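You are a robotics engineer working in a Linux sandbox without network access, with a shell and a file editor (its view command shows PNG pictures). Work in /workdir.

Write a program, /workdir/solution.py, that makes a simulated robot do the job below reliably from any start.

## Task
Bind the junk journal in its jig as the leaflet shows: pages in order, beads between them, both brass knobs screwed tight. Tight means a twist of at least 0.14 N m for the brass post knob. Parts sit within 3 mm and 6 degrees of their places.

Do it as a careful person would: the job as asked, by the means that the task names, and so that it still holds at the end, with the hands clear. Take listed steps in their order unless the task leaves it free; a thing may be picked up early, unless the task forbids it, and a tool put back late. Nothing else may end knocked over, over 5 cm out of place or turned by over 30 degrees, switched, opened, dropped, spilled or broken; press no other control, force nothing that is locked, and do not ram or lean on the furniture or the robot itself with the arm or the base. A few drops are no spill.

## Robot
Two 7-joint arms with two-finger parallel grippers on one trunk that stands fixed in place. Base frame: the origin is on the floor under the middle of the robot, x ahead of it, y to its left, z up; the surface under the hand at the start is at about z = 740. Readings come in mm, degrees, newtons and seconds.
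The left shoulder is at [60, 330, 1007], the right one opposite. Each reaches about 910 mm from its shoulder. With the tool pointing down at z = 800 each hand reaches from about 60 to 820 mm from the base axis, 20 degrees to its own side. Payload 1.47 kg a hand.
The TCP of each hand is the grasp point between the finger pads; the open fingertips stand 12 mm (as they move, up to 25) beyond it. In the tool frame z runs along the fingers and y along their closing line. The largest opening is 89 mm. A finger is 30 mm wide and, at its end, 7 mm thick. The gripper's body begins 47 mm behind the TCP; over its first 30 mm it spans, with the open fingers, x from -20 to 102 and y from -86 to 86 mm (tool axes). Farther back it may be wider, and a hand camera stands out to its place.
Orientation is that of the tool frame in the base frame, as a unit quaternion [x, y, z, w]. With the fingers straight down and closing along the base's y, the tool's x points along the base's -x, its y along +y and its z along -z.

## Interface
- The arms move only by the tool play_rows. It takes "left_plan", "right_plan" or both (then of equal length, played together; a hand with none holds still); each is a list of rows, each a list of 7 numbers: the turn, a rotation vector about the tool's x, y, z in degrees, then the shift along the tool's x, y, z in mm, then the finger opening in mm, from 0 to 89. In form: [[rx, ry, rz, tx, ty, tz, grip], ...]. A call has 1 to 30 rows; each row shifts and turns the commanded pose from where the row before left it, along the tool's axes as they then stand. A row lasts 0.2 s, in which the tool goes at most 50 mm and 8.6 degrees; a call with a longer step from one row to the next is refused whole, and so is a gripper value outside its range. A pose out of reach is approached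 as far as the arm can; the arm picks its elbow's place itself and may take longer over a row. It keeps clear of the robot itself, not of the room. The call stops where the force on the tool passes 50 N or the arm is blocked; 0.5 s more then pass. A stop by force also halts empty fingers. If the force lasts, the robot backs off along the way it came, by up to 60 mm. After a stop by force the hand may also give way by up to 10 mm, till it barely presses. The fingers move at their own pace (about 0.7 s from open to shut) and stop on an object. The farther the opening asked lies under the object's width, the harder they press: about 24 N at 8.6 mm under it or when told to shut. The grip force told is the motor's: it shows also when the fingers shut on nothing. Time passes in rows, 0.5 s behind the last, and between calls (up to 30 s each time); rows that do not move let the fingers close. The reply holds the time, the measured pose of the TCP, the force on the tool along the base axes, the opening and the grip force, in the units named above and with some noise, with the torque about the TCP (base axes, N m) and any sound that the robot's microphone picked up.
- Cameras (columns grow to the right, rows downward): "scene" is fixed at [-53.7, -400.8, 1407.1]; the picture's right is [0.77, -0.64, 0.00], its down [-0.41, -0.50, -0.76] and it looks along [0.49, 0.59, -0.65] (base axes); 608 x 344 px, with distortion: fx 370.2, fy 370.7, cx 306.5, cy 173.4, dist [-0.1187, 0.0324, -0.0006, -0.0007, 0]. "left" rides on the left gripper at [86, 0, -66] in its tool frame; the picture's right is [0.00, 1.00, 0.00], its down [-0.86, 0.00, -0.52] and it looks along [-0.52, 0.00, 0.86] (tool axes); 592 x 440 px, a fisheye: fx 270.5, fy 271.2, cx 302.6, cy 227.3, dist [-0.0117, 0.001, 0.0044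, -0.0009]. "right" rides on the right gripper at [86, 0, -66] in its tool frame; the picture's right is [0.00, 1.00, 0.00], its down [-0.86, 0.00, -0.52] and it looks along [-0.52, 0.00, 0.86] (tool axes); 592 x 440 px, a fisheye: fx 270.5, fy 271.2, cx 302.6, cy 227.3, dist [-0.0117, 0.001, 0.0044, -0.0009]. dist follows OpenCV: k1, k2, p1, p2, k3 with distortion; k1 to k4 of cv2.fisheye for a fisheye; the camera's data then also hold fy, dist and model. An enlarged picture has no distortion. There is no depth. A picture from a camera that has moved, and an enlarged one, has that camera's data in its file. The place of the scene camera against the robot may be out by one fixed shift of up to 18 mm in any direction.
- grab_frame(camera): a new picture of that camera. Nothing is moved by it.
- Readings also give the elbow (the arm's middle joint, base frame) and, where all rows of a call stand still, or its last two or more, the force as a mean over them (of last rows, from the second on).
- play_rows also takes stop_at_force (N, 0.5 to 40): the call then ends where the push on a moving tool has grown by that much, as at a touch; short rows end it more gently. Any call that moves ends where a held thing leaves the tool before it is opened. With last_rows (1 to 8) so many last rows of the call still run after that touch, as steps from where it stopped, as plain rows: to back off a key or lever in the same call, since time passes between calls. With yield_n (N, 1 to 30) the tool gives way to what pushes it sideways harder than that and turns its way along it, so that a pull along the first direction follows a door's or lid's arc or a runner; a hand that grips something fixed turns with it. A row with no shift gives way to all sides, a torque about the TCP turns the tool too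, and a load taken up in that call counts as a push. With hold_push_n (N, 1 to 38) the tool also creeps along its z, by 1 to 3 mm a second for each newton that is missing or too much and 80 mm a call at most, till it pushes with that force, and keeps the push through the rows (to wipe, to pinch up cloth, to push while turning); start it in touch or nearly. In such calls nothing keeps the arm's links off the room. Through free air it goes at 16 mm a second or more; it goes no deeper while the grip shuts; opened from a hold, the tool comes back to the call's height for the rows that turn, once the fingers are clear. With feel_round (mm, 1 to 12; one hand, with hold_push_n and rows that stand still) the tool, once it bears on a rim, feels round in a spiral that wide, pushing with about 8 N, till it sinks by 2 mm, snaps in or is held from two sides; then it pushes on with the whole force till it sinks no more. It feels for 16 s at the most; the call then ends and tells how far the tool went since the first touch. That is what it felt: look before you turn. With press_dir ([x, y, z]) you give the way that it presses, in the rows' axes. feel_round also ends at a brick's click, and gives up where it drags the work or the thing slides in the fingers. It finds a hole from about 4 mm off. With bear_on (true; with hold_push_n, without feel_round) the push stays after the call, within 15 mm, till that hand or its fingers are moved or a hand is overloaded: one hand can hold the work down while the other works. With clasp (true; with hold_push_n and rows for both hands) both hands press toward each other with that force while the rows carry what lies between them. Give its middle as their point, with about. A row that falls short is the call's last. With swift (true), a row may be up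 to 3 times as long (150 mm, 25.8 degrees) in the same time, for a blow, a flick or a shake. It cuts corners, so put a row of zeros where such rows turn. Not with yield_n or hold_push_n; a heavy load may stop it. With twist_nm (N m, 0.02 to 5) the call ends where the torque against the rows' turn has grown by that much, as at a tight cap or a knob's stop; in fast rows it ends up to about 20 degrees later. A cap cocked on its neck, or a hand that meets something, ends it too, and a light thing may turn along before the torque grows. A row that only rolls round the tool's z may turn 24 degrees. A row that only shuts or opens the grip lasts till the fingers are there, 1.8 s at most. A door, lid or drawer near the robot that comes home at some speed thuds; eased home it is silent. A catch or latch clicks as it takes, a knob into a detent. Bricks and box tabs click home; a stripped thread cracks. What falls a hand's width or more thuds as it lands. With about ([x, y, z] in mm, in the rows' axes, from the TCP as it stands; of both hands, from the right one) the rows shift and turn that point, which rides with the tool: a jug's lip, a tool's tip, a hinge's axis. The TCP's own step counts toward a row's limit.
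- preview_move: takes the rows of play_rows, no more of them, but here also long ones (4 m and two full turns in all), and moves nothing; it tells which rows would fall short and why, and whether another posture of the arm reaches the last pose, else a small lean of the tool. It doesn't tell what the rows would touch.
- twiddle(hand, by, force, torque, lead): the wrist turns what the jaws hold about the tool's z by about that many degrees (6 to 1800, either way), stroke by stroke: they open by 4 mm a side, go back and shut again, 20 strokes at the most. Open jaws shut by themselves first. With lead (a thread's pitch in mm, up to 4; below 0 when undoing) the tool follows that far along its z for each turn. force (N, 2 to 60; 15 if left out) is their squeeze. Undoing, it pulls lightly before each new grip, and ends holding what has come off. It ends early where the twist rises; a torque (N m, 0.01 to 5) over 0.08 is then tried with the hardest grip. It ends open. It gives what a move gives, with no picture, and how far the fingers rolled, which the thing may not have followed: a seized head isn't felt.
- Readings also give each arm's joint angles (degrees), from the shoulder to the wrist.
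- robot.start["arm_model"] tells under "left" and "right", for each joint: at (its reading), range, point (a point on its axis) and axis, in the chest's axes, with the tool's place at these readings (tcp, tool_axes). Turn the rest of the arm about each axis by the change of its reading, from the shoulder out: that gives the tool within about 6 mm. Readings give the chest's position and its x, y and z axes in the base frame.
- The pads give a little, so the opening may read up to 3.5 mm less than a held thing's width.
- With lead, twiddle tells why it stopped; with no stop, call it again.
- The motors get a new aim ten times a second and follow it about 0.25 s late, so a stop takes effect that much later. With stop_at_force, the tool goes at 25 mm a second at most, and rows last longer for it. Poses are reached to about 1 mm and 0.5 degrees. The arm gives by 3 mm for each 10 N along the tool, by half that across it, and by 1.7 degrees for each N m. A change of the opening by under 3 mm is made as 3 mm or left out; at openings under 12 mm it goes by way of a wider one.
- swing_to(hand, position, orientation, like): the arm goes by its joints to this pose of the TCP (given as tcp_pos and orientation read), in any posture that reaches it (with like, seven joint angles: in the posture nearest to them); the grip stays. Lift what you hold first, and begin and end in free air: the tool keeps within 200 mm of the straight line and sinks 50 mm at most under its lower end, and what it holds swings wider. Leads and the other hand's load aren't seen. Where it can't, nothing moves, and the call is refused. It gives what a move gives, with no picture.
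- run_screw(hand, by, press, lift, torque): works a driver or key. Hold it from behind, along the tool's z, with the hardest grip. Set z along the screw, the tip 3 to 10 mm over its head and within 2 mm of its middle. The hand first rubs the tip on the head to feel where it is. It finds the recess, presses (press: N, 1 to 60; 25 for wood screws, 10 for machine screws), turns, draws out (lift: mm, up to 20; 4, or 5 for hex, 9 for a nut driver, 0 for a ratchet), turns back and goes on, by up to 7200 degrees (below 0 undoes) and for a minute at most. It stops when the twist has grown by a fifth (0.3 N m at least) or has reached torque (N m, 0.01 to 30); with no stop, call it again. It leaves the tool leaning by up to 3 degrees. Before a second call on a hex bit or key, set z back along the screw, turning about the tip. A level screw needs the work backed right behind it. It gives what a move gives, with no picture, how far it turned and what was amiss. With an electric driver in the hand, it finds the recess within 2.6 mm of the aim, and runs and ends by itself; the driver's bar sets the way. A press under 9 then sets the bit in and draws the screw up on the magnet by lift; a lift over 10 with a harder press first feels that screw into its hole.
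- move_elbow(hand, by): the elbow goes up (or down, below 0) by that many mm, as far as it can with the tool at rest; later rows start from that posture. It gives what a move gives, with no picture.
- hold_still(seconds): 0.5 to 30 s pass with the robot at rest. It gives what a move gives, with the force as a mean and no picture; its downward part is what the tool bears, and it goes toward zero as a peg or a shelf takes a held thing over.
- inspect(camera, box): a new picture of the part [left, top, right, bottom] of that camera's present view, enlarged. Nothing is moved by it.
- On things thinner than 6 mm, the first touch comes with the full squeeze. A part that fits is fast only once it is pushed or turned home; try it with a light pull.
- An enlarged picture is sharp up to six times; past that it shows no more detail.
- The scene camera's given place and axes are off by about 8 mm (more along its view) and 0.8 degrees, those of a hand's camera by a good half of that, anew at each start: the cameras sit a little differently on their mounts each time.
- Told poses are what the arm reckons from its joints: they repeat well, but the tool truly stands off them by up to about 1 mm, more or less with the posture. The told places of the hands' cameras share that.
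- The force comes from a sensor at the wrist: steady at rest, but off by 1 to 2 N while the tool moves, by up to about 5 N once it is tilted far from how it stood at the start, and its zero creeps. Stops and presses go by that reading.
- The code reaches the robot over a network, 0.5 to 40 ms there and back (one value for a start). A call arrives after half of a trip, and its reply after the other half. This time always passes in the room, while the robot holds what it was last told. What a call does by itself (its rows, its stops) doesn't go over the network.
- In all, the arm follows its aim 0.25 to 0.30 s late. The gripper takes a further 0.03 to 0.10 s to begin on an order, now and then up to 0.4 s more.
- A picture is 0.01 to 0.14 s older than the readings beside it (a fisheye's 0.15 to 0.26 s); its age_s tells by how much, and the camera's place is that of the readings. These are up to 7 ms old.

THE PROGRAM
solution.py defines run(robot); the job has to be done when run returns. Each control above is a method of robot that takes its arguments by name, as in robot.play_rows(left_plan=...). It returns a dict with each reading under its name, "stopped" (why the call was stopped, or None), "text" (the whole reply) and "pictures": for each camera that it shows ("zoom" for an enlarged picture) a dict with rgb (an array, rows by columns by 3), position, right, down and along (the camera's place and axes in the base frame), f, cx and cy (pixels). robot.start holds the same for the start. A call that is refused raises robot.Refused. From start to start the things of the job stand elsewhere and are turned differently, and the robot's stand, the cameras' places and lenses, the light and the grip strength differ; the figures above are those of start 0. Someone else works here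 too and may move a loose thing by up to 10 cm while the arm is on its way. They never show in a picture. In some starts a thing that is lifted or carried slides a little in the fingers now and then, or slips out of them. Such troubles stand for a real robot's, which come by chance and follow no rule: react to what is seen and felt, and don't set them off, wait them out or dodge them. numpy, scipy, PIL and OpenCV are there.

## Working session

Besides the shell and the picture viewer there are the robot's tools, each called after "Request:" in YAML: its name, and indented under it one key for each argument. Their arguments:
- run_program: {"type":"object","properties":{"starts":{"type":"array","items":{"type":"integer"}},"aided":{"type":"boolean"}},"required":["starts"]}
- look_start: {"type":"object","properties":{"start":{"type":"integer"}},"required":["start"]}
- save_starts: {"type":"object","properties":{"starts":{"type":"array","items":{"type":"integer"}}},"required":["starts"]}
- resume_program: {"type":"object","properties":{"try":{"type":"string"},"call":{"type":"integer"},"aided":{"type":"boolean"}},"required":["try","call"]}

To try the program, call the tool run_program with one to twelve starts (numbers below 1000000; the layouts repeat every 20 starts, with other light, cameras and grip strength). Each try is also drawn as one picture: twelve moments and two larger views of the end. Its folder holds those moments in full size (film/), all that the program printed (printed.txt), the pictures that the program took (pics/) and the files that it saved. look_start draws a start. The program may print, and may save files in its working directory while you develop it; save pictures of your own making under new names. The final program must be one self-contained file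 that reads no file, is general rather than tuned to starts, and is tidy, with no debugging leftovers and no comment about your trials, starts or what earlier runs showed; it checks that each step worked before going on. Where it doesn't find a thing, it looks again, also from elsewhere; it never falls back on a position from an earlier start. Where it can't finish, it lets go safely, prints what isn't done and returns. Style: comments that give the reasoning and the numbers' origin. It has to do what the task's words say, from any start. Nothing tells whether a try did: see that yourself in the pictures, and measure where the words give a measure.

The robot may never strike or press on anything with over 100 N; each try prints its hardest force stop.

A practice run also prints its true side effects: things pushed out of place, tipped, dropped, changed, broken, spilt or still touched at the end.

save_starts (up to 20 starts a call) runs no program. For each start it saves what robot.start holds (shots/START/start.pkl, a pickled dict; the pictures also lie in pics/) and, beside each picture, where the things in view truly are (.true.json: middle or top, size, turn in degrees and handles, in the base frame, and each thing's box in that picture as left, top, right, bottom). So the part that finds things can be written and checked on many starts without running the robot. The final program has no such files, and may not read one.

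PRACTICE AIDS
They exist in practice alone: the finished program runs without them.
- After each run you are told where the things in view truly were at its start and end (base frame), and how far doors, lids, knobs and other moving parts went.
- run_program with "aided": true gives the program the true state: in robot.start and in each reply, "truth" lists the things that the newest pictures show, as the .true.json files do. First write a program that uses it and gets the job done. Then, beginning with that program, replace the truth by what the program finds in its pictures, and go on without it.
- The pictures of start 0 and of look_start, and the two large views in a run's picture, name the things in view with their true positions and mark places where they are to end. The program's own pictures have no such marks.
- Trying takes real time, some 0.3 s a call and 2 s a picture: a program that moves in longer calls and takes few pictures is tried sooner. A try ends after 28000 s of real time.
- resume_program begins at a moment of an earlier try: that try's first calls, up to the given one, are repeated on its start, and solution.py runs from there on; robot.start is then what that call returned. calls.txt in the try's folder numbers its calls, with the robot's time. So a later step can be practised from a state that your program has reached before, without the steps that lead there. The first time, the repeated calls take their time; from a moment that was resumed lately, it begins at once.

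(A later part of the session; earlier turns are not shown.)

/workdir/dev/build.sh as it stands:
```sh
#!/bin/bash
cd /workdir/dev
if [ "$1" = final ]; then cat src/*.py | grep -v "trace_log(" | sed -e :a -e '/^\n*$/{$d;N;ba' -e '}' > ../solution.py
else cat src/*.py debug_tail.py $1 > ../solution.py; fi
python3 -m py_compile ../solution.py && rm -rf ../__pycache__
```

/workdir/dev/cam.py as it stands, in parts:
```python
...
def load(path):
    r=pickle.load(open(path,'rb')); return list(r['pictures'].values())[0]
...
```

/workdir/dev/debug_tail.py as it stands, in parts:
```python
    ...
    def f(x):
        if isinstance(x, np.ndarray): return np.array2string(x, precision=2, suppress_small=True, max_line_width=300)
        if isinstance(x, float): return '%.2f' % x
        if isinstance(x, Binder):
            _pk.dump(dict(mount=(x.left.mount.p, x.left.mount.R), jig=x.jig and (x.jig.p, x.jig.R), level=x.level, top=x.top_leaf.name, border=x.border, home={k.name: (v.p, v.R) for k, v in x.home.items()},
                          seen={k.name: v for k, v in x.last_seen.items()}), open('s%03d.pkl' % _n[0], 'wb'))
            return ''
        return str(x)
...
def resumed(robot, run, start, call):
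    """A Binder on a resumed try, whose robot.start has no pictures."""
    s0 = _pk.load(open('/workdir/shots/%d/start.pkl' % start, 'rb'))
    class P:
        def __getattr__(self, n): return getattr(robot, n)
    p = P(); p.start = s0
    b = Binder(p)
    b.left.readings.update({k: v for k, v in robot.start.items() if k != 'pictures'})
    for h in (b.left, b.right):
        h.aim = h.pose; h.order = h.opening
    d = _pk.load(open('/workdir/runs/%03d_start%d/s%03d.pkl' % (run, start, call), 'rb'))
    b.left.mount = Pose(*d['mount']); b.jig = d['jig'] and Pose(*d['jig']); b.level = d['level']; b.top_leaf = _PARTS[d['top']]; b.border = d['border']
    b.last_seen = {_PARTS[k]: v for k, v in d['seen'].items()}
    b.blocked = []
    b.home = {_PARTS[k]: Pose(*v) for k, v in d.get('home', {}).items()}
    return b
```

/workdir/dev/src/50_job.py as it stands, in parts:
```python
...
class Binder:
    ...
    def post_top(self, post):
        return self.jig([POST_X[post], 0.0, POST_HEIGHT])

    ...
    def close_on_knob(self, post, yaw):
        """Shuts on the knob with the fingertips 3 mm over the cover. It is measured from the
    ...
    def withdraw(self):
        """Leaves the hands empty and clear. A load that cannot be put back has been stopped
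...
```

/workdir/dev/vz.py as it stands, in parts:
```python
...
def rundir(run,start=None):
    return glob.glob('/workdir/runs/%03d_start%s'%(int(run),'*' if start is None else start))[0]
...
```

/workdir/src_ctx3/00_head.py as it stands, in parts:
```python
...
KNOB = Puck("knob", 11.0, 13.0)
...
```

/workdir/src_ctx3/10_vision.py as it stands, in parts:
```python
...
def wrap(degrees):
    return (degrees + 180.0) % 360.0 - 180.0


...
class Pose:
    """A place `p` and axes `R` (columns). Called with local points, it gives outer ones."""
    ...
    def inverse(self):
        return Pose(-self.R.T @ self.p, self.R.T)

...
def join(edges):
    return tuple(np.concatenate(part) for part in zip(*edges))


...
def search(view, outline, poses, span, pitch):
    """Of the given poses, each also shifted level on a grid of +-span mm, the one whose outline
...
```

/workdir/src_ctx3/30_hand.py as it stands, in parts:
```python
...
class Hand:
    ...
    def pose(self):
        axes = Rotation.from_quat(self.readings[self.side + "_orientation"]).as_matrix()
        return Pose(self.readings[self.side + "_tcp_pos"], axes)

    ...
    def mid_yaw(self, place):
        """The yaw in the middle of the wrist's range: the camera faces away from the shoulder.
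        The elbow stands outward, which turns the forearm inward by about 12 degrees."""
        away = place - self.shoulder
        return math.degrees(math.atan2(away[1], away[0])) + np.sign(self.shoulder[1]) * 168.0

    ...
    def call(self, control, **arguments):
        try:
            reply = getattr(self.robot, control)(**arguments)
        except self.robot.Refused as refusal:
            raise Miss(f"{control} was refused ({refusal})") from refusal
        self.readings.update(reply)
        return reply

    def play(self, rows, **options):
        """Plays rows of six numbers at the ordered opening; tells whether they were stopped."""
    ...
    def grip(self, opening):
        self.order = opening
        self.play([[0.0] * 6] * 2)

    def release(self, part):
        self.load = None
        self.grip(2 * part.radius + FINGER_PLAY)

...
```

```bash
cd /workdir/dev; cp x_a.py x_drop.py; sed -i "s#'/workdir/shots/%d/start.pkl' % start#'/workdir/shots/%d/start.pkl' % (start % 20)#" debug_tail.py; sed -n 774,778p ../runs/053_start24/calls.txt; cat > x_a.py <<'EOF'

def _knobs(b):
    T = b.left.call('grab_frame', camera='scene')['truth']; T = T if isinstance(T, list) else T['things']
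    return [(t['name'][:5], t.get('centre'), t.get('yaw')) for t in T if 'knob' in t['name'] or 'front' in t['name']]
def run(robot):
    b = resumed(robot, 53, 24, 776); h = b.left
    T = h.call('grab_frame', camera='scene')['truth']; T = T if isinstance(T, list) else T['things']
    print([t for t in T if 'knob' in t['name']])
    print(_knobs(b))
    for post, order in ((0, 13.0), (1, 0.0)):
        b.close_on_knob(post, h.mid_yaw(b.post_top(post)))
        print('post', post, 'grip', h.readings['left_grasp_force'], h.opening)
        h.grip(order); h.call('hold_still', seconds=1.0)
        print(' order', order, h.readings['left_grasp_force'], h.opening, h.twist)
        y0 = h.pose.yaw; out = []
        for i in range(30):
            h.play([[0, 0, 3.0, 0, 0, 0]])
            out.append('%d:%.2f/%.0f' % (wrap(y0 - h.pose.yaw), h.twist, h.readings['left_grasp_force']))
            if i % 5 == 4: out.append(str([k[2] for k in _knobs(b)]))
        print(' '.join(out))
        h.release(KNOB); print(_knobs(b))
    for post in (0, 1):
        b.close_on_knob(post, h.mid_yaw(b.post_top(post))); h.release(KNOB)
        r = h.call('twiddle', hand='left', by=90.0, force=60.0, torque=0.2, lead=0.8)
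        print(r['text'][:900]); h.aim = h.pose; h.order = h.opening
        print(_knobs(b))
    b.withdraw()
EOF
./build.sh x_a.py
```

```text
774 1475.4 s play_rows
775 1479.1 s play_rows
776 1480.3 s play_rows
777 1483.1 s play_rows
778 1484.7 s hold_still
```

Request:
resume_program:
  try: "053_start24"
  call: 776
  aided: true

```text
start 24: the program ran to its end; ended at 1618 s after 130 calls; force stops 0; side effects: none; picture: runs/054_start24/film.png
truly, at the start (base frame, mm): spacer bead middle [370.0, -90.0, 750.0], turned -90.0 degrees; spacer bead middle [370.0, -142.0, 750.0], turned -90.0 degrees; cream journal page middle [532.0, 304.0, 751.0], turned -88.0 degrees; spacer bead middle [370.0, -194.0, 750.0], turned -90.0 degrees; spacer bead middle [388.0, -238.0, 750.0], turned -65.0 degrees; pink journal page middle [400.0, 450.0, 751.0], turned -88.0 degrees; spacer bead middle [370.0, -298.0, 750.0], turned -90.0 degrees; spacer bead middle [422.0, -90.0, 750.0], turned -90.0 degrees; blue journal page middle [528.0, 454.0, 751.0], turned -88.0 degrees; spacer bead middle [422.0, -142.0, 750.0], turned -90.0 degrees; spacer bead middle [422.0, -194.0, 750.0], turned -90.0 degrees; brown journal page middle [404.0, 300.0, 751.0], turned -88.0 degrees; spacer bead middle [422.0, -246.0, 750.0], turned -90.0 degrees; spacer bead middle [422.0, -298.0, 750.0], turned -90.0 degrees; front cover middle [535.0, -145.0, 753.0], turned -90.0 degrees; brass post knob middle [505.0, -270.0, 752.0], turned 90.0 degrees
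truly, at the end (base frame, mm): spacer bead middle [557.0, 122.0, 774.0], turned -45.0 degrees; spacer bead middle [498.0, 123.0, 785.0], turned -95.0 degrees; cream journal page middle [526.0, 70.0, 772.0], turned -91.0 degrees; spacer bead middle [558.0, 122.0, 785.0], turned -95.0 degrees; spacer bead middle [497.0, 124.0, 796.0], turned -50.0 degrees; pink journal page middle [526.0, 70.0, 784.0], turned -91.0 degrees; spacer bead middle [557.0, 122.0, 807.0], turned -95.0 degrees; spacer bead middle [497.0, 123.0, 774.0], turned -94.0 degrees; blue journal page middle [526.0, 71.0, 795.0], turned -92.0 degrees; spacer bead middle [557.0, 122.0, 762.0], turned -95.0 degrees; spacer bead middle [497.0, 124.0, 762.0], turned -95.0 degrees; brown journal page middle [526.0, 71.0, 806.0], turned -92.0 degrees; spacer bead middle [557.0, 122.0, 796.0], turned -96.0 degrees; spacer bead middle [498.0, 124.0, 807.0], turned -93.0 degrees; front cover middle [525.0, 71.0, 818.0], turned -92.0 degrees; brass post knob middle [557.0, 122.0, 821.0], turned -43.0 degrees
 78:0.05/20 80:0.06/20 83:0.04/20 87:0.05/20 89:0.05/19 [-92.0, -41.0]
[('front', [525.0, 70.0, 818.0], -92.0), ('brass', [557.0, 122.0, 821.0], -41.0)]
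post 1 grip 17.3 22.1
 order 0.0 17.0 22.1 0.0
2:0.12/17 5:0.10/17 8:0.08/17 11:0.04/17 14:0.06/17 [-92.0, -41.0] 17:0.05/17 20:0.06/17 23:0.07/16 26:0.11/20 29:0.09/20 [-92.0, -41.0] 32:0.10/20 35:0.13/20 38:0.15/20 41:0.14/20 44:0.14/20 [-92.0, -42.0] 47:0.10/20 50:0.09/20 53:0.06/20 56:0.08/20 59:0.08/20 [-92.0, -42.0] 62:0.03/19 65:0.02/20 68:0.06/20 71:0.10/20 74:0.14/20 [-92.0, -42.0] 77:0.12/20 80:0.14/19 83:0.11/20 86:0.14/19 89:0.14/20 [-92.0, -42.0]
[('front', [525.0, 71.0, 818.0], -92.0), ('brass', [557.0, 122.0, 821.0], -42.0)]
t: 1585.7
left_tcp_pos: [496.7, 123.1, 842.8]
left_orientation: [-0.442, 0.897, 0.0, 0.0]
left_force: [0.2, 0.3, 0.0]
left_mean force: [0.2, 0.22, 0.05]
left_wrist_torque: [-0.07, 0.04, 0.0]
left_grip_width: 32.6
left_grasp_force: 0.1
left_joint angles: [1.6, 13.5, 24.4, 123.6, -7.8, 44.3, -96.5]
left_elbow: [174.2, 304.9, 1280.9]
right_tcp_pos: [308.3, -499.0, 1096.8]
right_orientation: [0.663, 0.749, 0.003, 0.001]
right_force: [-0.1, 0.0, -0.7]
right_mean force: [-0.08, 0.22, -0.57]
right_wrist_torque: [0.0, -0.02, -0.01]
right_grip_width: 29.4
right_grasp_force: 0.0
right_joint angles: [3.4, -39.3, -24.9, 125.8, -15.2, 90.6, -113.6]
right_elbow: [-87.1, -360.8, 1263.9]
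chest position: [-0.1, 0.0, 1007.3]
chest axes: [[1.0, 0.0, 0.0], [0.0, 1.0, 0.0], [0.0, 0.0, 1.0]]
fingers rolled: 90.0
strokes: 2
[('front', [525.0, 71.0, 818.0], -92.0), ('brass', [557.0, 122.0, 821.0], -42.0)]
t: 1609.5
left_tcp_pos: [557.1, 122.3, 842.6]
left_orientation: [-0.464, 0.886, 0.0, 0.001]
left_force: [0.1, -0.1, -0.2]
left_mean force: [0.22, -0.01, -0.1]
left_wrist_torque: [-0.02, 0.03, 0.01]
left_grip_width: 33.9
left_grasp_force: 0.1
left_joint angles: [-1.0, 23.6, 25.9, 110.3, -13.5, 49.0, -92.8]
left_elbow: [220.9, 310.0, 1256.9]
right_tcp_pos: [308.3, -499.0, 1096.8]
right_orientation: [0.663, 0.749, 0.003, 0.001]
right_force: [-0.2, 0.4, -0.7]
right_mean force: [-0.21, 0.43, -0.54]
right_wrist_torque: [-0.05, -0.04, -0.01]
right_grip_width: 29.4
right_grasp_force: 0.2
right_joint angles: [3.4, -39.3, -24.9, 125.8, -15.2, 90.6, -113.6]
right_elbow: [-87.1, -360.8, 1263.9]
chest position: [-0.1, 0.0, 1007.3]
chest axes: [[1.0, 0.0, 0.0], [0.0, 1.0, 0.0], [0.0, 0.0, 1.0]]
fingers rolled: 90.0
strokes: 2
[('front', [525.0, 71.0, 818.0], -92.0), ('brass', [557.0, 122.0, 821.0], -43.0)]
```

```bash
cd /workdir; head -8 runs/054_start24/printed.txt | cut -c1-900; grep -v "^left_\|^right_\|^chest" runs/054_start24/printed.txt | tail -12 | cut -c1-300; cat runs/054_start24/log.txt | cut -c1-200 | tail
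```

```text
[{'name': 'brass post knob', 'centre': [556.0, 123.0, 821.0], 'size': [22.0, 22.0, 13.0], 'yaw': -40.0, 'tilt': 0, 'foot_top_z': [814.0, 827.0]}]
[('front', [526.0, 71.0, 818.0], -91.0), ('brass', [556.0, 123.0, 821.0], -40.0)]
post 0 grip 16.6 21.8
 order 13.0 16.0 21.8 0.02
2:0.09/17 5:0.09/16 8:0.10/16 11:0.12/16 15:0.11/17 [-91.0, -41.0] 17:0.09/17 21:0.09/17 24:0.08/17 26:0.09/16 29:0.05/17 [-91.0, -41.0] 33:0.04/16 35:0.04/16 39:0.05/16 42:0.06/19 44:0.15/19 [-91.0, -41.0] 47:0.15/20 50:0.10/20 53:0.10/20 56:0.12/20 59:0.13/20 [-92.0, -41.0] 62:0.13/20 65:0.15/20 68:0.13/20 71:0.08/21 74:0.08/20 [-92.0, -41.0] 78:0.05/20 80:0.06/20 83:0.04/20 87:0.05/20 89:0.05/19 [-92.0, -41.0]
[('front', [525.0, 70.0, 818.0], -92.0), ('brass', [557.0, 122.0, 821.0], -41.0)]
post 1 grip 17.3 22.1
 order 0.0 17.0 22.1 0.0
post 1 grip 17.3 22.1
 order 0.0 17.0 22.1 0.0
2:0.12/17 5:0.10/17 8:0.08/17 11:0.04/17 14:0.06/17 [-92.0, -41.0] 17:0.05/17 20:0.06/17 23:0.07/16 26:0.11/20 29:0.09/20 [-92.0, -41.0] 32:0.10/20 35:0.13/20 38:0.15/20 41:0.14/20 44:0.14/20 [-92.0, -42.0] 47:0.10/20 50:0.09/20 53:0.06/20 56:0.08/20 59:0.08/20 [-92.0, -42.0] 62:0.03/19 65:0.02/20 6
[('front', [525.0, 71.0, 818.0], -92.0), ('brass', [557.0, 122.0, 821.0], -42.0)]
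t: 1585.7
fingers rolled: 90.0
strokes: 2
[('front', [525.0, 71.0, 818.0], -92.0), ('brass', [557.0, 122.0, 821.0], -42.0)]
t: 1609.5
fingers rolled: 90.0
strokes: 2
[('front', [525.0, 71.0, 818.0], -92.0), ('brass', [557.0, 122.0, 821.0], -43.0)]
#5   measure knob [-0.07 -0.61 -1.54  0.    0.    0.  ] [0.83 1.  ]
#9   measure knob [ 0.06  0.12 -1.95  0.    0.    0.  ] [0.88 1.  ]
#54   measure knob [ 0.72 -0.65 -2.1   0.    0.    0.  ] [0.91 1.  ]
#58   measure knob [-0.1  -0.14 -2.14  0.    0.    0.  ] [0.94 0.97]
#103   measure knob [ 0.08  0.74 -1.45  0.    0.    0.  ] [0.86 1.  ]
#107   measure knob [-0.12  0.14 -2.16  0.    0.    0.  ] [0.86 1.  ]
#115   measure knob [ 0.29 -0.81 -2.03  0.    0.    0.  ] [0.91 0.97]
#119   measure knob [-0.08  0.1  -2.36  0.    0.    0.  ] [0.89 0.97]
```

```bash
cd /workdir/dev; cat > x_a.py <<'EOF'

def _rel(b):
    T = b.left.call('grab_frame', camera='scene')['truth']; T = T if isinstance(T, list) else T['things']
    k = [t['yaw'] for t in T if 'knob' in t['name'] and t['centre'][0] > 530]
    c = [t['yaw'] for t in T if 'cream' in t['name'] or 'front' in t['name']]
    return '%s%s' % (k, c)
def run(robot):
    b = resumed(robot, 53, 24, 776); h = b.left
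    out = open('exp.txt', 'w')
    def say(*a): print(*a, file=out, flush=True)
    mid = h.mid_yaw(b.post_top(1))
    say('start', _rel(b))
    b.close_on_knob(1, mid - 30)
    y0 = h.pose.yaw
    for i in range(24):
        h.play([[0, 0, -3.0, 0, 0, 0]])
        say('undo %d %.2f %.0f %s' % (wrap(y0 - h.pose.yaw), h.twist, h.readings['left_grasp_force'], _rel(b) if i % 2 else ''))
    h.release(KNOB); say(_rel(b))
    b.close_on_knob(1, mid + 50)
    y0 = h.pose.yaw
    for i in range(46):
        h.play([[0, 0, 2.5, 0, 0, 0]])
        say('do %d %.2f %.0f %s' % (wrap(y0 - h.pose.yaw), h.twist, h.readings['left_grasp_force'], _rel(b)))
    h.release(KNOB); say(_rel(b))
    for speed in (3.0, 8.0, 16.0, 24.0):
        for want in (0.15, 0.17, 0.2, 0.23):
            b.close_on_knob(1, mid + 50); y0, t0 = h.pose.yaw, h.twist
            ramp = [s for s in (3.0, 8.0, 16.0) if s < speed]
            h.play([[0, 0, s, 0, 0, 0] for s in ramp + [speed] * int(90 / speed + 0.5) + ramp[::-1]], twist_nm=want)
            stopped = h.readings['stopped']
            say('speed', speed, want, 't0', t0, 'turned %d' % wrap(y0 - h.pose.yaw), h.twist, stopped, end=' ')
            h.release(KNOB); say(_rel(b))
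            if not stopped: break
    b.withdraw()
EOF
./build.sh x_a.py
```

```text
(no output)
```

Request:
resume_program:
  try: "053_start24"
  call: 776
  aided: true

```text
start 24: the program crashed; ended at 1566 s after 149 calls; force stops 0; side effects: jj nut0 is still touched; picture: runs/055_start24/film.png
truly, at the start (base frame, mm): spacer bead middle [370.0, -90.0, 750.0], turned -90.0 degrees; spacer bead middle [370.0, -142.0, 750.0], turned -90.0 degrees; cream journal page middle [532.0, 304.0, 751.0], turned -88.0 degrees; spacer bead middle [370.0, -194.0, 750.0], turned -90.0 degrees; spacer bead middle [388.0, -238.0, 750.0], turned -65.0 degrees; pink journal page middle [400.0, 450.0, 751.0], turned -88.0 degrees; spacer bead middle [370.0, -298.0, 750.0], turned -90.0 degrees; spacer bead middle [422.0, -90.0, 750.0], turned -90.0 degrees; blue journal page middle [528.0, 454.0, 751.0], turned -88.0 degrees; spacer bead middle [422.0, -142.0, 750.0], turned -90.0 degrees; spacer bead middle [422.0, -194.0, 750.0], turned -90.0 degrees; brown journal page middle [404.0, 300.0, 751.0], turned -88.0 degrees; spacer bead middle [422.0, -246.0, 750.0], turned -90.0 degrees; spacer bead middle [422.0, -298.0, 750.0], turned -90.0 degrees; front cover middle [535.0, -145.0, 753.0], turned -90.0 degrees; brass post knob middle [505.0, -270.0, 752.0], turned 90.0 degrees
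truly, at the end (base frame, mm): cream journal page middle [526.0, 70.0, 772.0], turned -91.0 degrees; pink journal page middle [526.0, 70.0, 784.0], turned -91.0 degrees; blue journal page middle [526.0, 71.0, 795.0], turned -91.0 degrees; brown journal page middle [526.0, 70.0, 806.0], turned -92.0 degrees; front cover middle [525.0, 70.0, 818.0], turned -92.0 degrees; brass post knob middle [557.0, 122.0, 821.0], turned -40.0 degrees; brass post knob middle [497.0, 123.0, 821.0], turned -5.0 degrees; back cover middle [526.0, 71.0, 788.0], turned -91.0 degrees; binding jig middle [526.0, 71.0, 749.0], turned -91.0 degrees; journal leaflet middle [758.0, 76.0, 873.0], turned -83.0 degrees; journal page board middle [470.0, 377.0, 744.0], turned -88.0 degrees; journal bead board middle [475.0, -205.0, 744.0], turned -90.0 degrees
Traceback (most recent call last):
  File "solution.py", line 1807, in run
    say('speed', speed, want, 't0', t0, 'turned %d' % wrap(y0 - h.pose.yaw), h.twist, stopped, end=' ')
    ~~~^^^^^^^^^^^^^^^^^^^^^^^^^^^^^^^^^^^^^^^^^^^^^^^^^^^^^^^^^^^^^^^^^^^^^^^^^^^^^^^^^^^^^^^^^^^^^^^^
TypeError: run.<locals>.say() got an unexpected keyword argument 'end'
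```

```bash
cd /workdir; cut -c1-220 $(ls -d runs/05[5-9]* | tail -1)/exp.txt
```

```text
start [-40.0][-90.0, -91.0]
undo -2 -0.16 20 
undo -5 -0.12 20 [-40.0][-90.0, -91.0]
undo -8 -0.13 20 
undo -11 -0.13 20 [-40.0][-90.0, -91.0]
undo -14 -0.13 19 
undo -17 -0.14 20 [-40.0][-90.0, -91.0]
undo -20 -0.12 20 
undo -23 -0.10 20 [-40.0][-90.0, -91.0]
undo -26 -0.09 20 
undo -29 -0.05 20 [-40.0][-90.0, -91.0]
undo -32 -0.05 20 
undo -35 -0.05 20 [-40.0][-90.0, -91.0]
undo -38 -0.06 20 
undo -41 -0.06 20 [-40.0][-90.0, -91.0]
undo -44 -0.05 19 
undo -47 -0.09 20 [-39.0][-90.0, -91.0]
undo -50 -0.10 19 
undo -53 -0.12 20 [-39.0][-90.0, -91.0]
undo -56 -0.14 20 
undo -59 -0.15 19 [-36.0][-90.0, -91.0]
undo -62 -0.12 20 
undo -65 -0.12 20 [-30.0][-90.0, -91.0]
undo -68 -0.10 20 
undo -71 -0.05 20 [-24.0][-90.0, -91.0]
[-24.0][-90.0, -91.0]
do 2 0.05 16 [-24.0][-90.0, -91.0]
do 4 0.04 17 [-24.0][-90.0, -91.0]
do 7 0.01 16 [-24.0][-90.0, -91.0]
do 9 0.04 17 [-24.0][-90.0, -91.0]
do 12 -0.02 19 [-24.0][-90.0, -91.0]
do 14 0.10 20 [-25.0][-90.0, -91.0]
do 17 0.09 20 [-27.0][-90.0, -91.0]
do 19 0.12 20 [-29.0][-91.0, -91.0]
do 21 0.11 20 [-32.0][-91.0, -91.0]
do 24 0.13 19 [-34.0][-91.0, -91.0]
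do 27 0.14 20 [-36.0][-91.0, -91.0]
do 29 0.14 19 [-37.0][-91.0, -91.0]
do 32 0.13 19 [-38.0][-91.0, -91.0]
do 34 0.13 19 [-38.0][-91.0, -91.0]
do 37 0.14 20 [-38.0][-91.0, -91.0]
do 39 0.12 20 [-38.0][-91.0, -91.0]
do 41 0.14 20 [-38.0][-91.0, -91.0]
do 44 0.14 20 [-38.0][-91.0, -91.0]
do 47 0.15 20 [-39.0][-91.0, -92.0]
do 49 0.11 20 [-39.0][-91.0, -92.0]
do 52 0.11 20 [-39.0][-91.0, -92.0]
do 54 0.07 20 [-39.0][-91.0, -92.0]
do 57 0.08 20 [-39.0][-91.0, -92.0]
do 59 0.05 20 [-39.0][-91.0, -92.0]
do 62 0.05 20 [-39.0][-91.0, -92.0]
do 64 0.06 20 [-39.0][-91.0, -92.0]
do 67 0.07 20 [-39.0][-91.0, -92.0]
do 69 0.05 20 [-39.0][-91.0, -92.0]
do 72 0.07 20 [-39.0][-91.0, -92.0]
do 74 0.08 19 [-39.0][-91.0, -92.0]
do 77 0.08 19 [-39.0][-91.0, -92.0]
do 79 0.10 20 [-39.0][-91.0, -92.0]
do 82 0.14 20 [-39.0][-91.0, -92.0]
do 84 0.15 20 [-39.0][-91.0, -92.0]
do 87 0.15 20 [-39.0][-91.0, -92.0]
do 89 0.14 19 [-39.0][-91.0, -92.0]
do 92 0.13 20 [-39.0][-91.0, -92.0]
do 94 0.10 20 [-39.0][-91.0, -92.0]
do 97 0.11 20 [-39.0][-91.0, -92.0]
do 99 0.08 20 [-40.0][-91.0, -92.0]
do 102 0.08 20 [-40.0][-91.0, -92.0]
do 104 0.08 20 [-40.0][-91.0, -92.0]
do 107 0.07 20 [-40.0][-91.0, -92.0]
do 109 0.03 20 [-40.0][-91.0, -92.0]
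do 112 0.03 20 [-40.0][-91.0, -92.0]
do 114 0.04 19 [-40.0][-91.0, -92.0]
[-40.0][-91.0, -92.0]
```

```bash
cd /workdir/dev; cat > x_a.py <<'EOF'

def _rel(b):
    T = b.left.call('grab_frame', camera='scene')['truth']; T = T if isinstance(T, list) else T['things']
    k = [t['yaw'] for t in T if 'knob' in t['name'] and t['centre'][0] > 530]
    c = [t['yaw'] for t in T if 'cream' in t['name'] or 'front' in t['name']]
    return '%s%s' % (k, c)
def run(robot):
    b = resumed(robot, 53, 24, 776); h = b.left
    out = open('exp.txt', 'w')
    def say(*a, **k): print(*a, file=out, flush=True, **k)
    mid = h.mid_yaw(b.post_top(1))
    say('start', _rel(b))
    for speed in (3.0, 8.0, 16.0, 24.0):
        for want in (0.15, 0.17, 0.19, 0.22, 0.25):
            b.close_on_knob(1, mid + 50); y0, t0 = h.pose.yaw, h.twist
            ramp = [s for s in (3.0, 8.0, 16.0) if s < speed]
            h.play([[0, 0, s, 0, 0, 0] for s in ramp + [speed] * int(90 / speed + 0.5) + ramp[::-1]], twist_nm=want)
            stopped = h.readings['stopped']
            say('speed', speed, want, 't0', t0, 'turned %d' % wrap(y0 - h.pose.yaw), h.twist, stopped and stopped[:90], end=' ')
            h.release(KNOB); say(_rel(b))
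            if not stopped: break
    b.withdraw()
EOF
./build.sh x_a.py
```

```text
(no output)
```

Request:
resume_program:
  try: "053_start24"
  call: 776
  aided: true

```text
start 24: the program ran to its end; ended at 1611 s after 87 calls; force stops 0; side effects: none; picture: runs/056_start24/film.png
truly, at the start (base frame, mm): spacer bead middle [370.0, -90.0, 750.0], turned -90.0 degrees; spacer bead middle [370.0, -142.0, 750.0], turned -90.0 degrees; cream journal page middle [532.0, 304.0, 751.0], turned -88.0 degrees; spacer bead middle [370.0, -194.0, 750.0], turned -90.0 degrees; spacer bead middle [388.0, -238.0, 750.0], turned -65.0 degrees; pink journal page middle [400.0, 450.0, 751.0], turned -88.0 degrees; spacer bead middle [370.0, -298.0, 750.0], turned -90.0 degrees; spacer bead middle [422.0, -90.0, 750.0], turned -90.0 degrees; blue journal page middle [528.0, 454.0, 751.0], turned -88.0 degrees; spacer bead middle [422.0, -142.0, 750.0], turned -90.0 degrees; spacer bead middle [422.0, -194.0, 750.0], turned -90.0 degrees; brown journal page middle [404.0, 300.0, 751.0], turned -88.0 degrees; spacer bead middle [422.0, -246.0, 750.0], turned -90.0 degrees; spacer bead middle [422.0, -298.0, 750.0], turned -90.0 degrees; front cover middle [535.0, -145.0, 753.0], turned -90.0 degrees; brass post knob middle [505.0, -270.0, 752.0], turned 90.0 degrees
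truly, at the end (base frame, mm): cream journal page middle [526.0, 70.0, 772.0], turned -91.0 degrees; pink journal page middle [526.0, 70.0, 784.0], turned -91.0 degrees; blue journal page middle [527.0, 71.0, 795.0], turned -91.0 degrees; brown journal page middle [527.0, 71.0, 806.0], turned -92.0 degrees; front cover middle [526.0, 71.0, 818.0], turned -92.0 degrees; brass post knob middle [557.0, 122.0, 821.0], turned -45.0 degrees; brass post knob middle [497.0, 124.0, 821.0], turned -5.0 degrees; journal page board middle [470.0, 377.0, 744.0], turned -88.0 degrees
```

```bash
cd /workdir; cut -c1-220 $(ls -d runs/05[5-9]* | tail -1)/exp.txt
```

```text
start [-40.0][-90.0, -91.0]
speed 3.0 0.15 t0 0.0 turned 34 -0.11 stopped in row 13 (left hand): the torque grew by the amount asked; the commanded pose is  [-41.0][-91.0, -91.0]
speed 3.0 0.17 t0 0.01 turned 89 0.14 None [-42.0][-91.0, -92.0]
speed 8.0 0.15 t0 -0.01 turned 85 -0.06 stopped in row 12 (left hand): the torque grew by the amount asked; the commanded pose is  [-42.0][-91.0, -92.0]
speed 8.0 0.17 t0 0.02 turned 93 0.12 None [-42.0][-91.0, -92.0]
speed 16.0 0.15 t0 0.0 turned 2 -0.05 stopped in row 3 (left hand): the torque grew by the amount asked; the commanded pose is n [-42.0][-91.0, -92.0]
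speed 16.0 0.17 t0 -0.01 turned 38 -0.05 stopped in row 6 (left hand): the torque grew by the amount asked; the commanded pose is n [-41.0][-90.0, -91.0]
speed 16.0 0.19 t0 0.01 turned 117 0.03 None [-42.0][-91.0, -92.0]
speed 24.0 0.15 t0 0.0 turned 51 -0.08 stopped in row 6 (left hand): the torque grew by the amount asked; the commanded pose is n [-27.0][-90.0, -91.0]
speed 24.0 0.17 t0 0.02 turned 92 -0.03 stopped in row 7 (left hand): the torque grew by the amount asked; the commanded pose is n [-44.0][-91.0, -92.0]
speed 24.0 0.19 t0 0.0 turned 149 0.07 None [-45.0][-91.0, -92.0]
```

View /workdir/runs/053_start29/film.png

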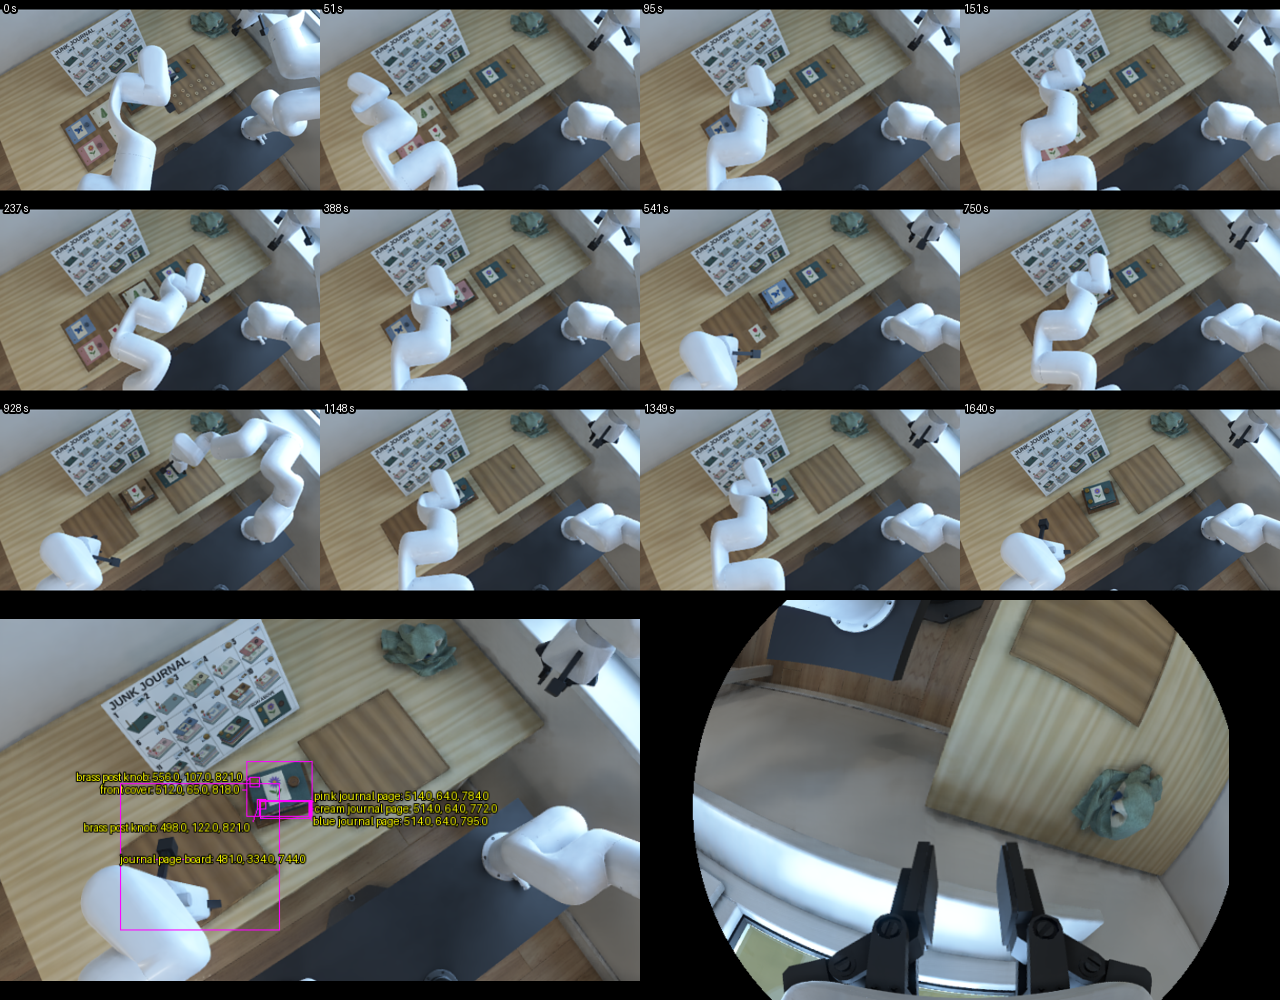

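```bash
cd /workdir/dev; cat > t.py <<'EOF'
from vz import *
import re
for st in (29,39,28,26,22):
    d=rundir(53,st); L=open(d+'/log.txt').read().split('\n')
    s=sorted(glob.glob(d+'/s[0-9]*.pkl'),key=lambda f:int(f.split('/s')[-1][:-4]))
    D=pickle.load(open(s[-4],'rb')); jig=Pose(*D['jig']); print('==',st,jig.p,round(jig.yaw,1))
    P={int(l.split()[0]):l for l in open(d+'/poses.txt')}
    for l in L:
        m=re.match(r'#(\d+) (stroke|twist) (.*)',l)
        if m:
            k=int(m[1]); p=np.array(re.search(r'\[([^\]]*)\]',P[k-1])[1].split(),float); q=jig.inverse()(p)
            print(m[2][:2],k,q[:2].round(1),m[3][:14] if m[2]=='twist' else '',end=' | ')
    print()
EOF
python3 t.py
```

```text
== 29 [526.54 122.13 758.  ] -0.1
st 606 [-30.   -0.3]  | st 614 [-29.3   0. ]  | st 622 [-29.3   0.3]  | st 630 [-29.3   0.1]  | st 638 [-29.6   0.1]  | st 646 [-29.3   0.8]  | st 654 [-29.2   0.7]  | st 706 [29.9  0.6]  | st 714 [30.1  0.6]  | st 722 [30.1  0.8]  | st 730 [29.8  0.9]  | st 738 [29.4  1.1]  | st 746 [30.4  0.5]  | st 754 [29.7  0.1]  | tw 765 [-29.7  -0.5] 0.20 0.00 Fals | tw 772 [-29.7   0. ] 0.17 -0.01 Tru | tw 783 [29.7 -2.3] 0.20 0.00 True | tw 794 [-29.6  -0.9] 0.20 -0.01 Fal | tw 801 [-29.3  -2.1] 0.17 0.00 True | tw 826 [-29.5  -1.7] 0.20 -0.01 Fal | tw 833 [-29.1  -1.6] 0.17 0.00 True | tw 844 [ 30.1 -13.8] 0.20 0.00 Fals | tw 851 [ 30.6 -15. ] 0.17 0.00 True | tw 862 [-28.4  -0.2] 0.20 0.00 Fals | tw 869 [-28.5  -0.1] 0.17 0.00 True | tw 880 [ 30.5 -14.5] 0.20 0.00 True | 
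== 39 [424.32 272.03 758.  ] 0.1
st 473 [-29.8   0.2]  | st 481 [-29.7   0.1]  | st 489 [-30.5   0. ]  | st 497 [-30.5   0.1]  | st 505 [-30.5   0.3]  | st 513 [-30.1   0.6]  | st 521 [-30.8  -0.2]  | st 586 [28.3  0.3]  | st 595 [28.2  0.4]  | st 604 [28.6  0.2]  | st 613 [28.8  0.6]  | st 622 [28.5  0.5]  | st 631 [28.2  0.8]  | st 640 [28.8  1.1]  | tw 653 [-30.7   0.4] 0.20 0.01 True | tw 665 [28.7  1.7] 0.20 0.01 True | tw 676 [-30.4   0. ] 0.20 0.02 True | tw 687 [29.2 -1.2] 0.20 0.02 Fals | tw 694 [29.7 -1.4] 0.17 0.02 True | 
== 28 [476.01 171.96 758.  ] -0.1
st 504 [-29.5   1. ]  | st 512 [-29.6   1.3]  | st 520 [-28.8   1. ]  | st 528 [-28.8   0.8]  | st 536 [-29.4   0.7]  | st 544 [-28.9   0.1]  | st 552 [-29.7  -0.4]  | st 586 [29.8 -0.3]  | st 595 [30.3  0.5]  | st 604 [31.7  0.4]  | st 613 [31.4  0. ]  | st 622 [31.2  0. ]  | st 631 [31.2  0.5]  | st 640 [31.  -0.1]  | tw 651 [-29.2  -0.4] 0.20 0.01 True | tw 662 [31.  -0.9] 0.20 0.01 True | tw 673 [-28.9  -0.9] 0.20 0.01 Fals | tw 680 [-28.9  -0.7] 0.17 0.01 True | tw 691 [31.2 -5.5] 0.20 0.01 Fals | tw 698 [31.7 -6.1] 0.17 0.01 True | 
== 26 [475.73 171.78 758.  ] 0.0
st 531 [-29.6   0.2]  | st 539 [-30.2   0.7]  | st 547 [-29.5   0.7]  | st 555 [-29.9   0.9]  | st 563 [-29.3   1.1]  | st 571 [-29.4   1.2]  | st 579 [-28.9   1. ]  | st 631 [30.4  0.7]  | st 640 [30.7  1. ]  | st 649 [30.9  0.7]  | st 658 [31.2 -0.1]  | st 667 [31.   0.5]  | st 676 [30.9  1.5]  | st 685 [31.   1.5]  | tw 696 [-28.3   0.9] 0.20 0.00 True | tw 707 [30.9  0.6] 0.20 0.01 True | tw 718 [-28.4   0.5] 0.20 0.01 True | tw 729 [31.1 -0.1] 0.20 0.01 True | 
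== 22 [426.15 271.79 758.  ] -0.4
st 574 [-29.6   1.6]  | st 583 [-29.8   0.9]  | st 592 [-29.9   0.9]  | st 601 [-29.2   1.3]  | st 610 [-30.2   0.9]  | st 619 [-30.2   0.3]  | st 628 [-30.3   1.6]  | st 666 [29.5  1.6]  | st 675 [29.5  0.2]  | st 684 [30.8  0.4]  | st 693 [30.3  1.2]  | st 702 [30.3  1.7]  | st 711 [29.8  1. ]  | st 720 [29.6  0.9]  | tw 733 [-29.8   0.9] 0.20 -0.02 Fal | tw 741 [-30.    0.5] 0.17 -0.02 Tru | tw 754 [30.2 -0.3] 0.20 -0.01 Fal | tw 762 [31.3 -0.8] 0.17 -0.02 Fal | tw 782 [-29.5   0.6] 0.20 -0.02 Fal | tw 789 [-29.4   0.8] 0.17 -0.02 Tru | tw 800 [30.9 -0.7] 0.20 -0.03 Fal | tw 807 [31.  -0.8] 0.17 -0.02 Tru | tw 818 [-28.5   0. ] 0.20 -0.02 Fal | tw 825 [-29.   -0.2] 0.17 -0.02 Tru | tw 836 [30.6 -1. ] 0.20 -0.01 Fal | tw 843 [31.  -0.8] 0.17 -0.01 Tru | 
```

```bash
cd /workdir; show(){ s=$1; shift; for n in "$@"; do for k in $((n-2)) $((n-1)) $n; do sed -n ${k}p runs/053_start$s/poses.txt | sed 's/\[[^]]*,[^]]*,[^]]*,[^]]*\] //' | cut -c1-130; done; echo; done; }; echo 29; show 29 765 794 801 826 844 862; echo 39; show 39 676 687 694; echo 28; show 28 673 680
```

```text
29
763 play_rows left 1449.8 [496.3 121.6 842.5] 142.4 30.5 [-0.5, -0.4, 0.6] [0.06, -0.09, -0.01]
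764 play_rows left 1451.5 [496.8 121.7 842.8] 142.4 22.0 [-0.4, -0.7, 0.6] [0.15, -0.1, -0.06]
765 play_rows left 1459.3 [496.6 121.3 842.7] 83.0 22.0 [-0.5, -0.1, 0.5] [0.05, -0.06, 0.16]

792 play_rows left 1497.0 [497.  121.2 842.4] 142.3 30.5 [-0.6, -0.4, 0.5] [0.04, -0.08, -0.01]
793 play_rows left 1498.7 [496.9 121.3 842.4] 142.3 21.5 [-0.7, -0.5, 0.8] [0.02, -0.05, 0.05]
794 play_rows left 1505.2 [497.4 121.1 842.4] 82.9 21.5 [0.1, -0.3, 0.5] [0.07, -0.22, 0.18]

799 play_rows left 1511.7 [497.3 120.  842.3] 142.6 29.5 [-0.8, -0.8, 0.5] [0.11, -0.12, -0.01]
800 play_rows left 1513.3 [497.2 120.1 842.3] 142.6 21.5 [-0.6, -0.7, 0.5] [0.1, -0.13, 0.05]
801 play_rows left 1514.3 [497.3 120.2 842.3] 139.8 21.5 [-1.2, -0.7, 0.3] [0.09, -0.14, -0.15]

824 play_rows left 1545.4 [497.7 120.4 842.2] 142.5 30.5 [-1.0, -0.6, 0.6] [0.07, -0.16, 0.0]
825 play_rows left 1547.0 [497.  120.5 841.8] 142.4 21.5 [-1.0, -0.5, 0.8] [0.09, -0.11, -0.07]
826 play_rows left 1552.8 [497.3 121.2 842. ] 82.7 21.5 [-0.6, -0.9, 0.5] [0.14, -0.11, 0.24]

842 play_rows left 1573.0 [556.6 108.3 842.7] 143.9 30.5 [-0.8, -0.8, 0.7] [0.1, -0.12, 0.0]
843 play_rows left 1574.7 [556.6 108.3 842.7] 143.9 21.5 [-1.0, -0.7, 1.1] [0.06, -0.1, 0.04]
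844 play_rows left 1581.6 [556.3 108.5 842.6] 84.4 21.5 [-0.9, -0.4, 1.1] [0.06, -0.12, 0.17]

860 play_rows left 1602.3 [498.1 122.1 842.6] 142.0 30.5 [-0.8, -0.6, 0.3] [0.08, -0.12, 0.0]
861 play_rows left 1603.4 [498.1 122.  842.6] 142.0 21.5 [-0.5, -0.6, 0.5] [0.04, -0.04, 0.0]
862 play_rows left 1609.3 [498.2 122.3 842.6] 82.5 21.5 [-0.2, -0.4, 0.7] [0.11, 0.0, 0.2]

39
674 play_rows left 1277.9 [393.9 272.  842.7] 158.4 30.4 [-0.1, -0.2, 0.7] [0.02, -0.03, 0.02]
675 play_rows left 1279.3 [393.9 272.  842.7] 158.4 22.0 [-0.1, -0.2, 0.8] [0.0, 0.0, 0.05]
676 play_rows left 1284.2 [393.4 271.6 842.4] 125.7 21.7 [-0.1, -1.0, 0.3] [0.06, 0.0, -0.08]

685 play_rows left 1295.7 [453.5 271.  842.3] 159.7 30.4 [-0.1, -0.4, 0.4] [0.05, -0.02, 0.02]
686 play_rows left 1296.9 [453.5 270.9 842.3] 159.3 21.7 [-0.1, -0.4, 0.7] [0.06, -0.03, -0.04]
687 play_rows left 1303.5 [453.5 271.5 842.1] 99.7 22.0 [-0.2, 0.0, 0.5] [0.01, -0.05, 0.13]

692 play_rows left 1309.9 [454.  270.7 842.2] 159.1 30.1 [-0.1, -0.6, 0.4] [0.08, -0.02, 0.02]
693 play_rows left 1311.8 [454.  270.7 842.2] 159.1 21.7 [-0.2, -0.6, 0.6] [0.08, -0.01, -0.03]
694 play_rows left 1317.4 [454.1 270.7 842.2] 115.9 21.7 [0.0, -0.2, 0.4] [0.01, 0.04, -0.08]

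28
671 play_rows left 1221.7 [446.9 170.8 842.4] 145.4 30.4 [-0.3, -0.9, -0.6] [0.11, -0.01, 0.02]
672 play_rows left 1223.4 [447.1 171.1 842.5] 145.9 21.6 [-0.2, -0.8, -0.7] [0.12, 0.0, 0.11]
673 play_rows left 1229.7 [447.4 171.6 842.5] 86.5 21.6 [1.2, 0.8, -0.6] [0.14, -0.01, 0.21]

678 play_rows left 1236.1 [447.1 171.3 842.2] 145.9 30.4 [-0.4, -0.8, -0.9] [0.11, -0.02, 0.0]
679 play_rows left 1237.7 [447.1 171.3 842.2] 145.9 21.6 [-0.3, -0.8, -0.7] [0.1, -0.01, 0.0]
680 play_rows left 1240.4 [447.  171.2 842.2] 129.6 21.6 [-0.3, -1.0, -0.8] [0.11, 0.01, -0.11]
```

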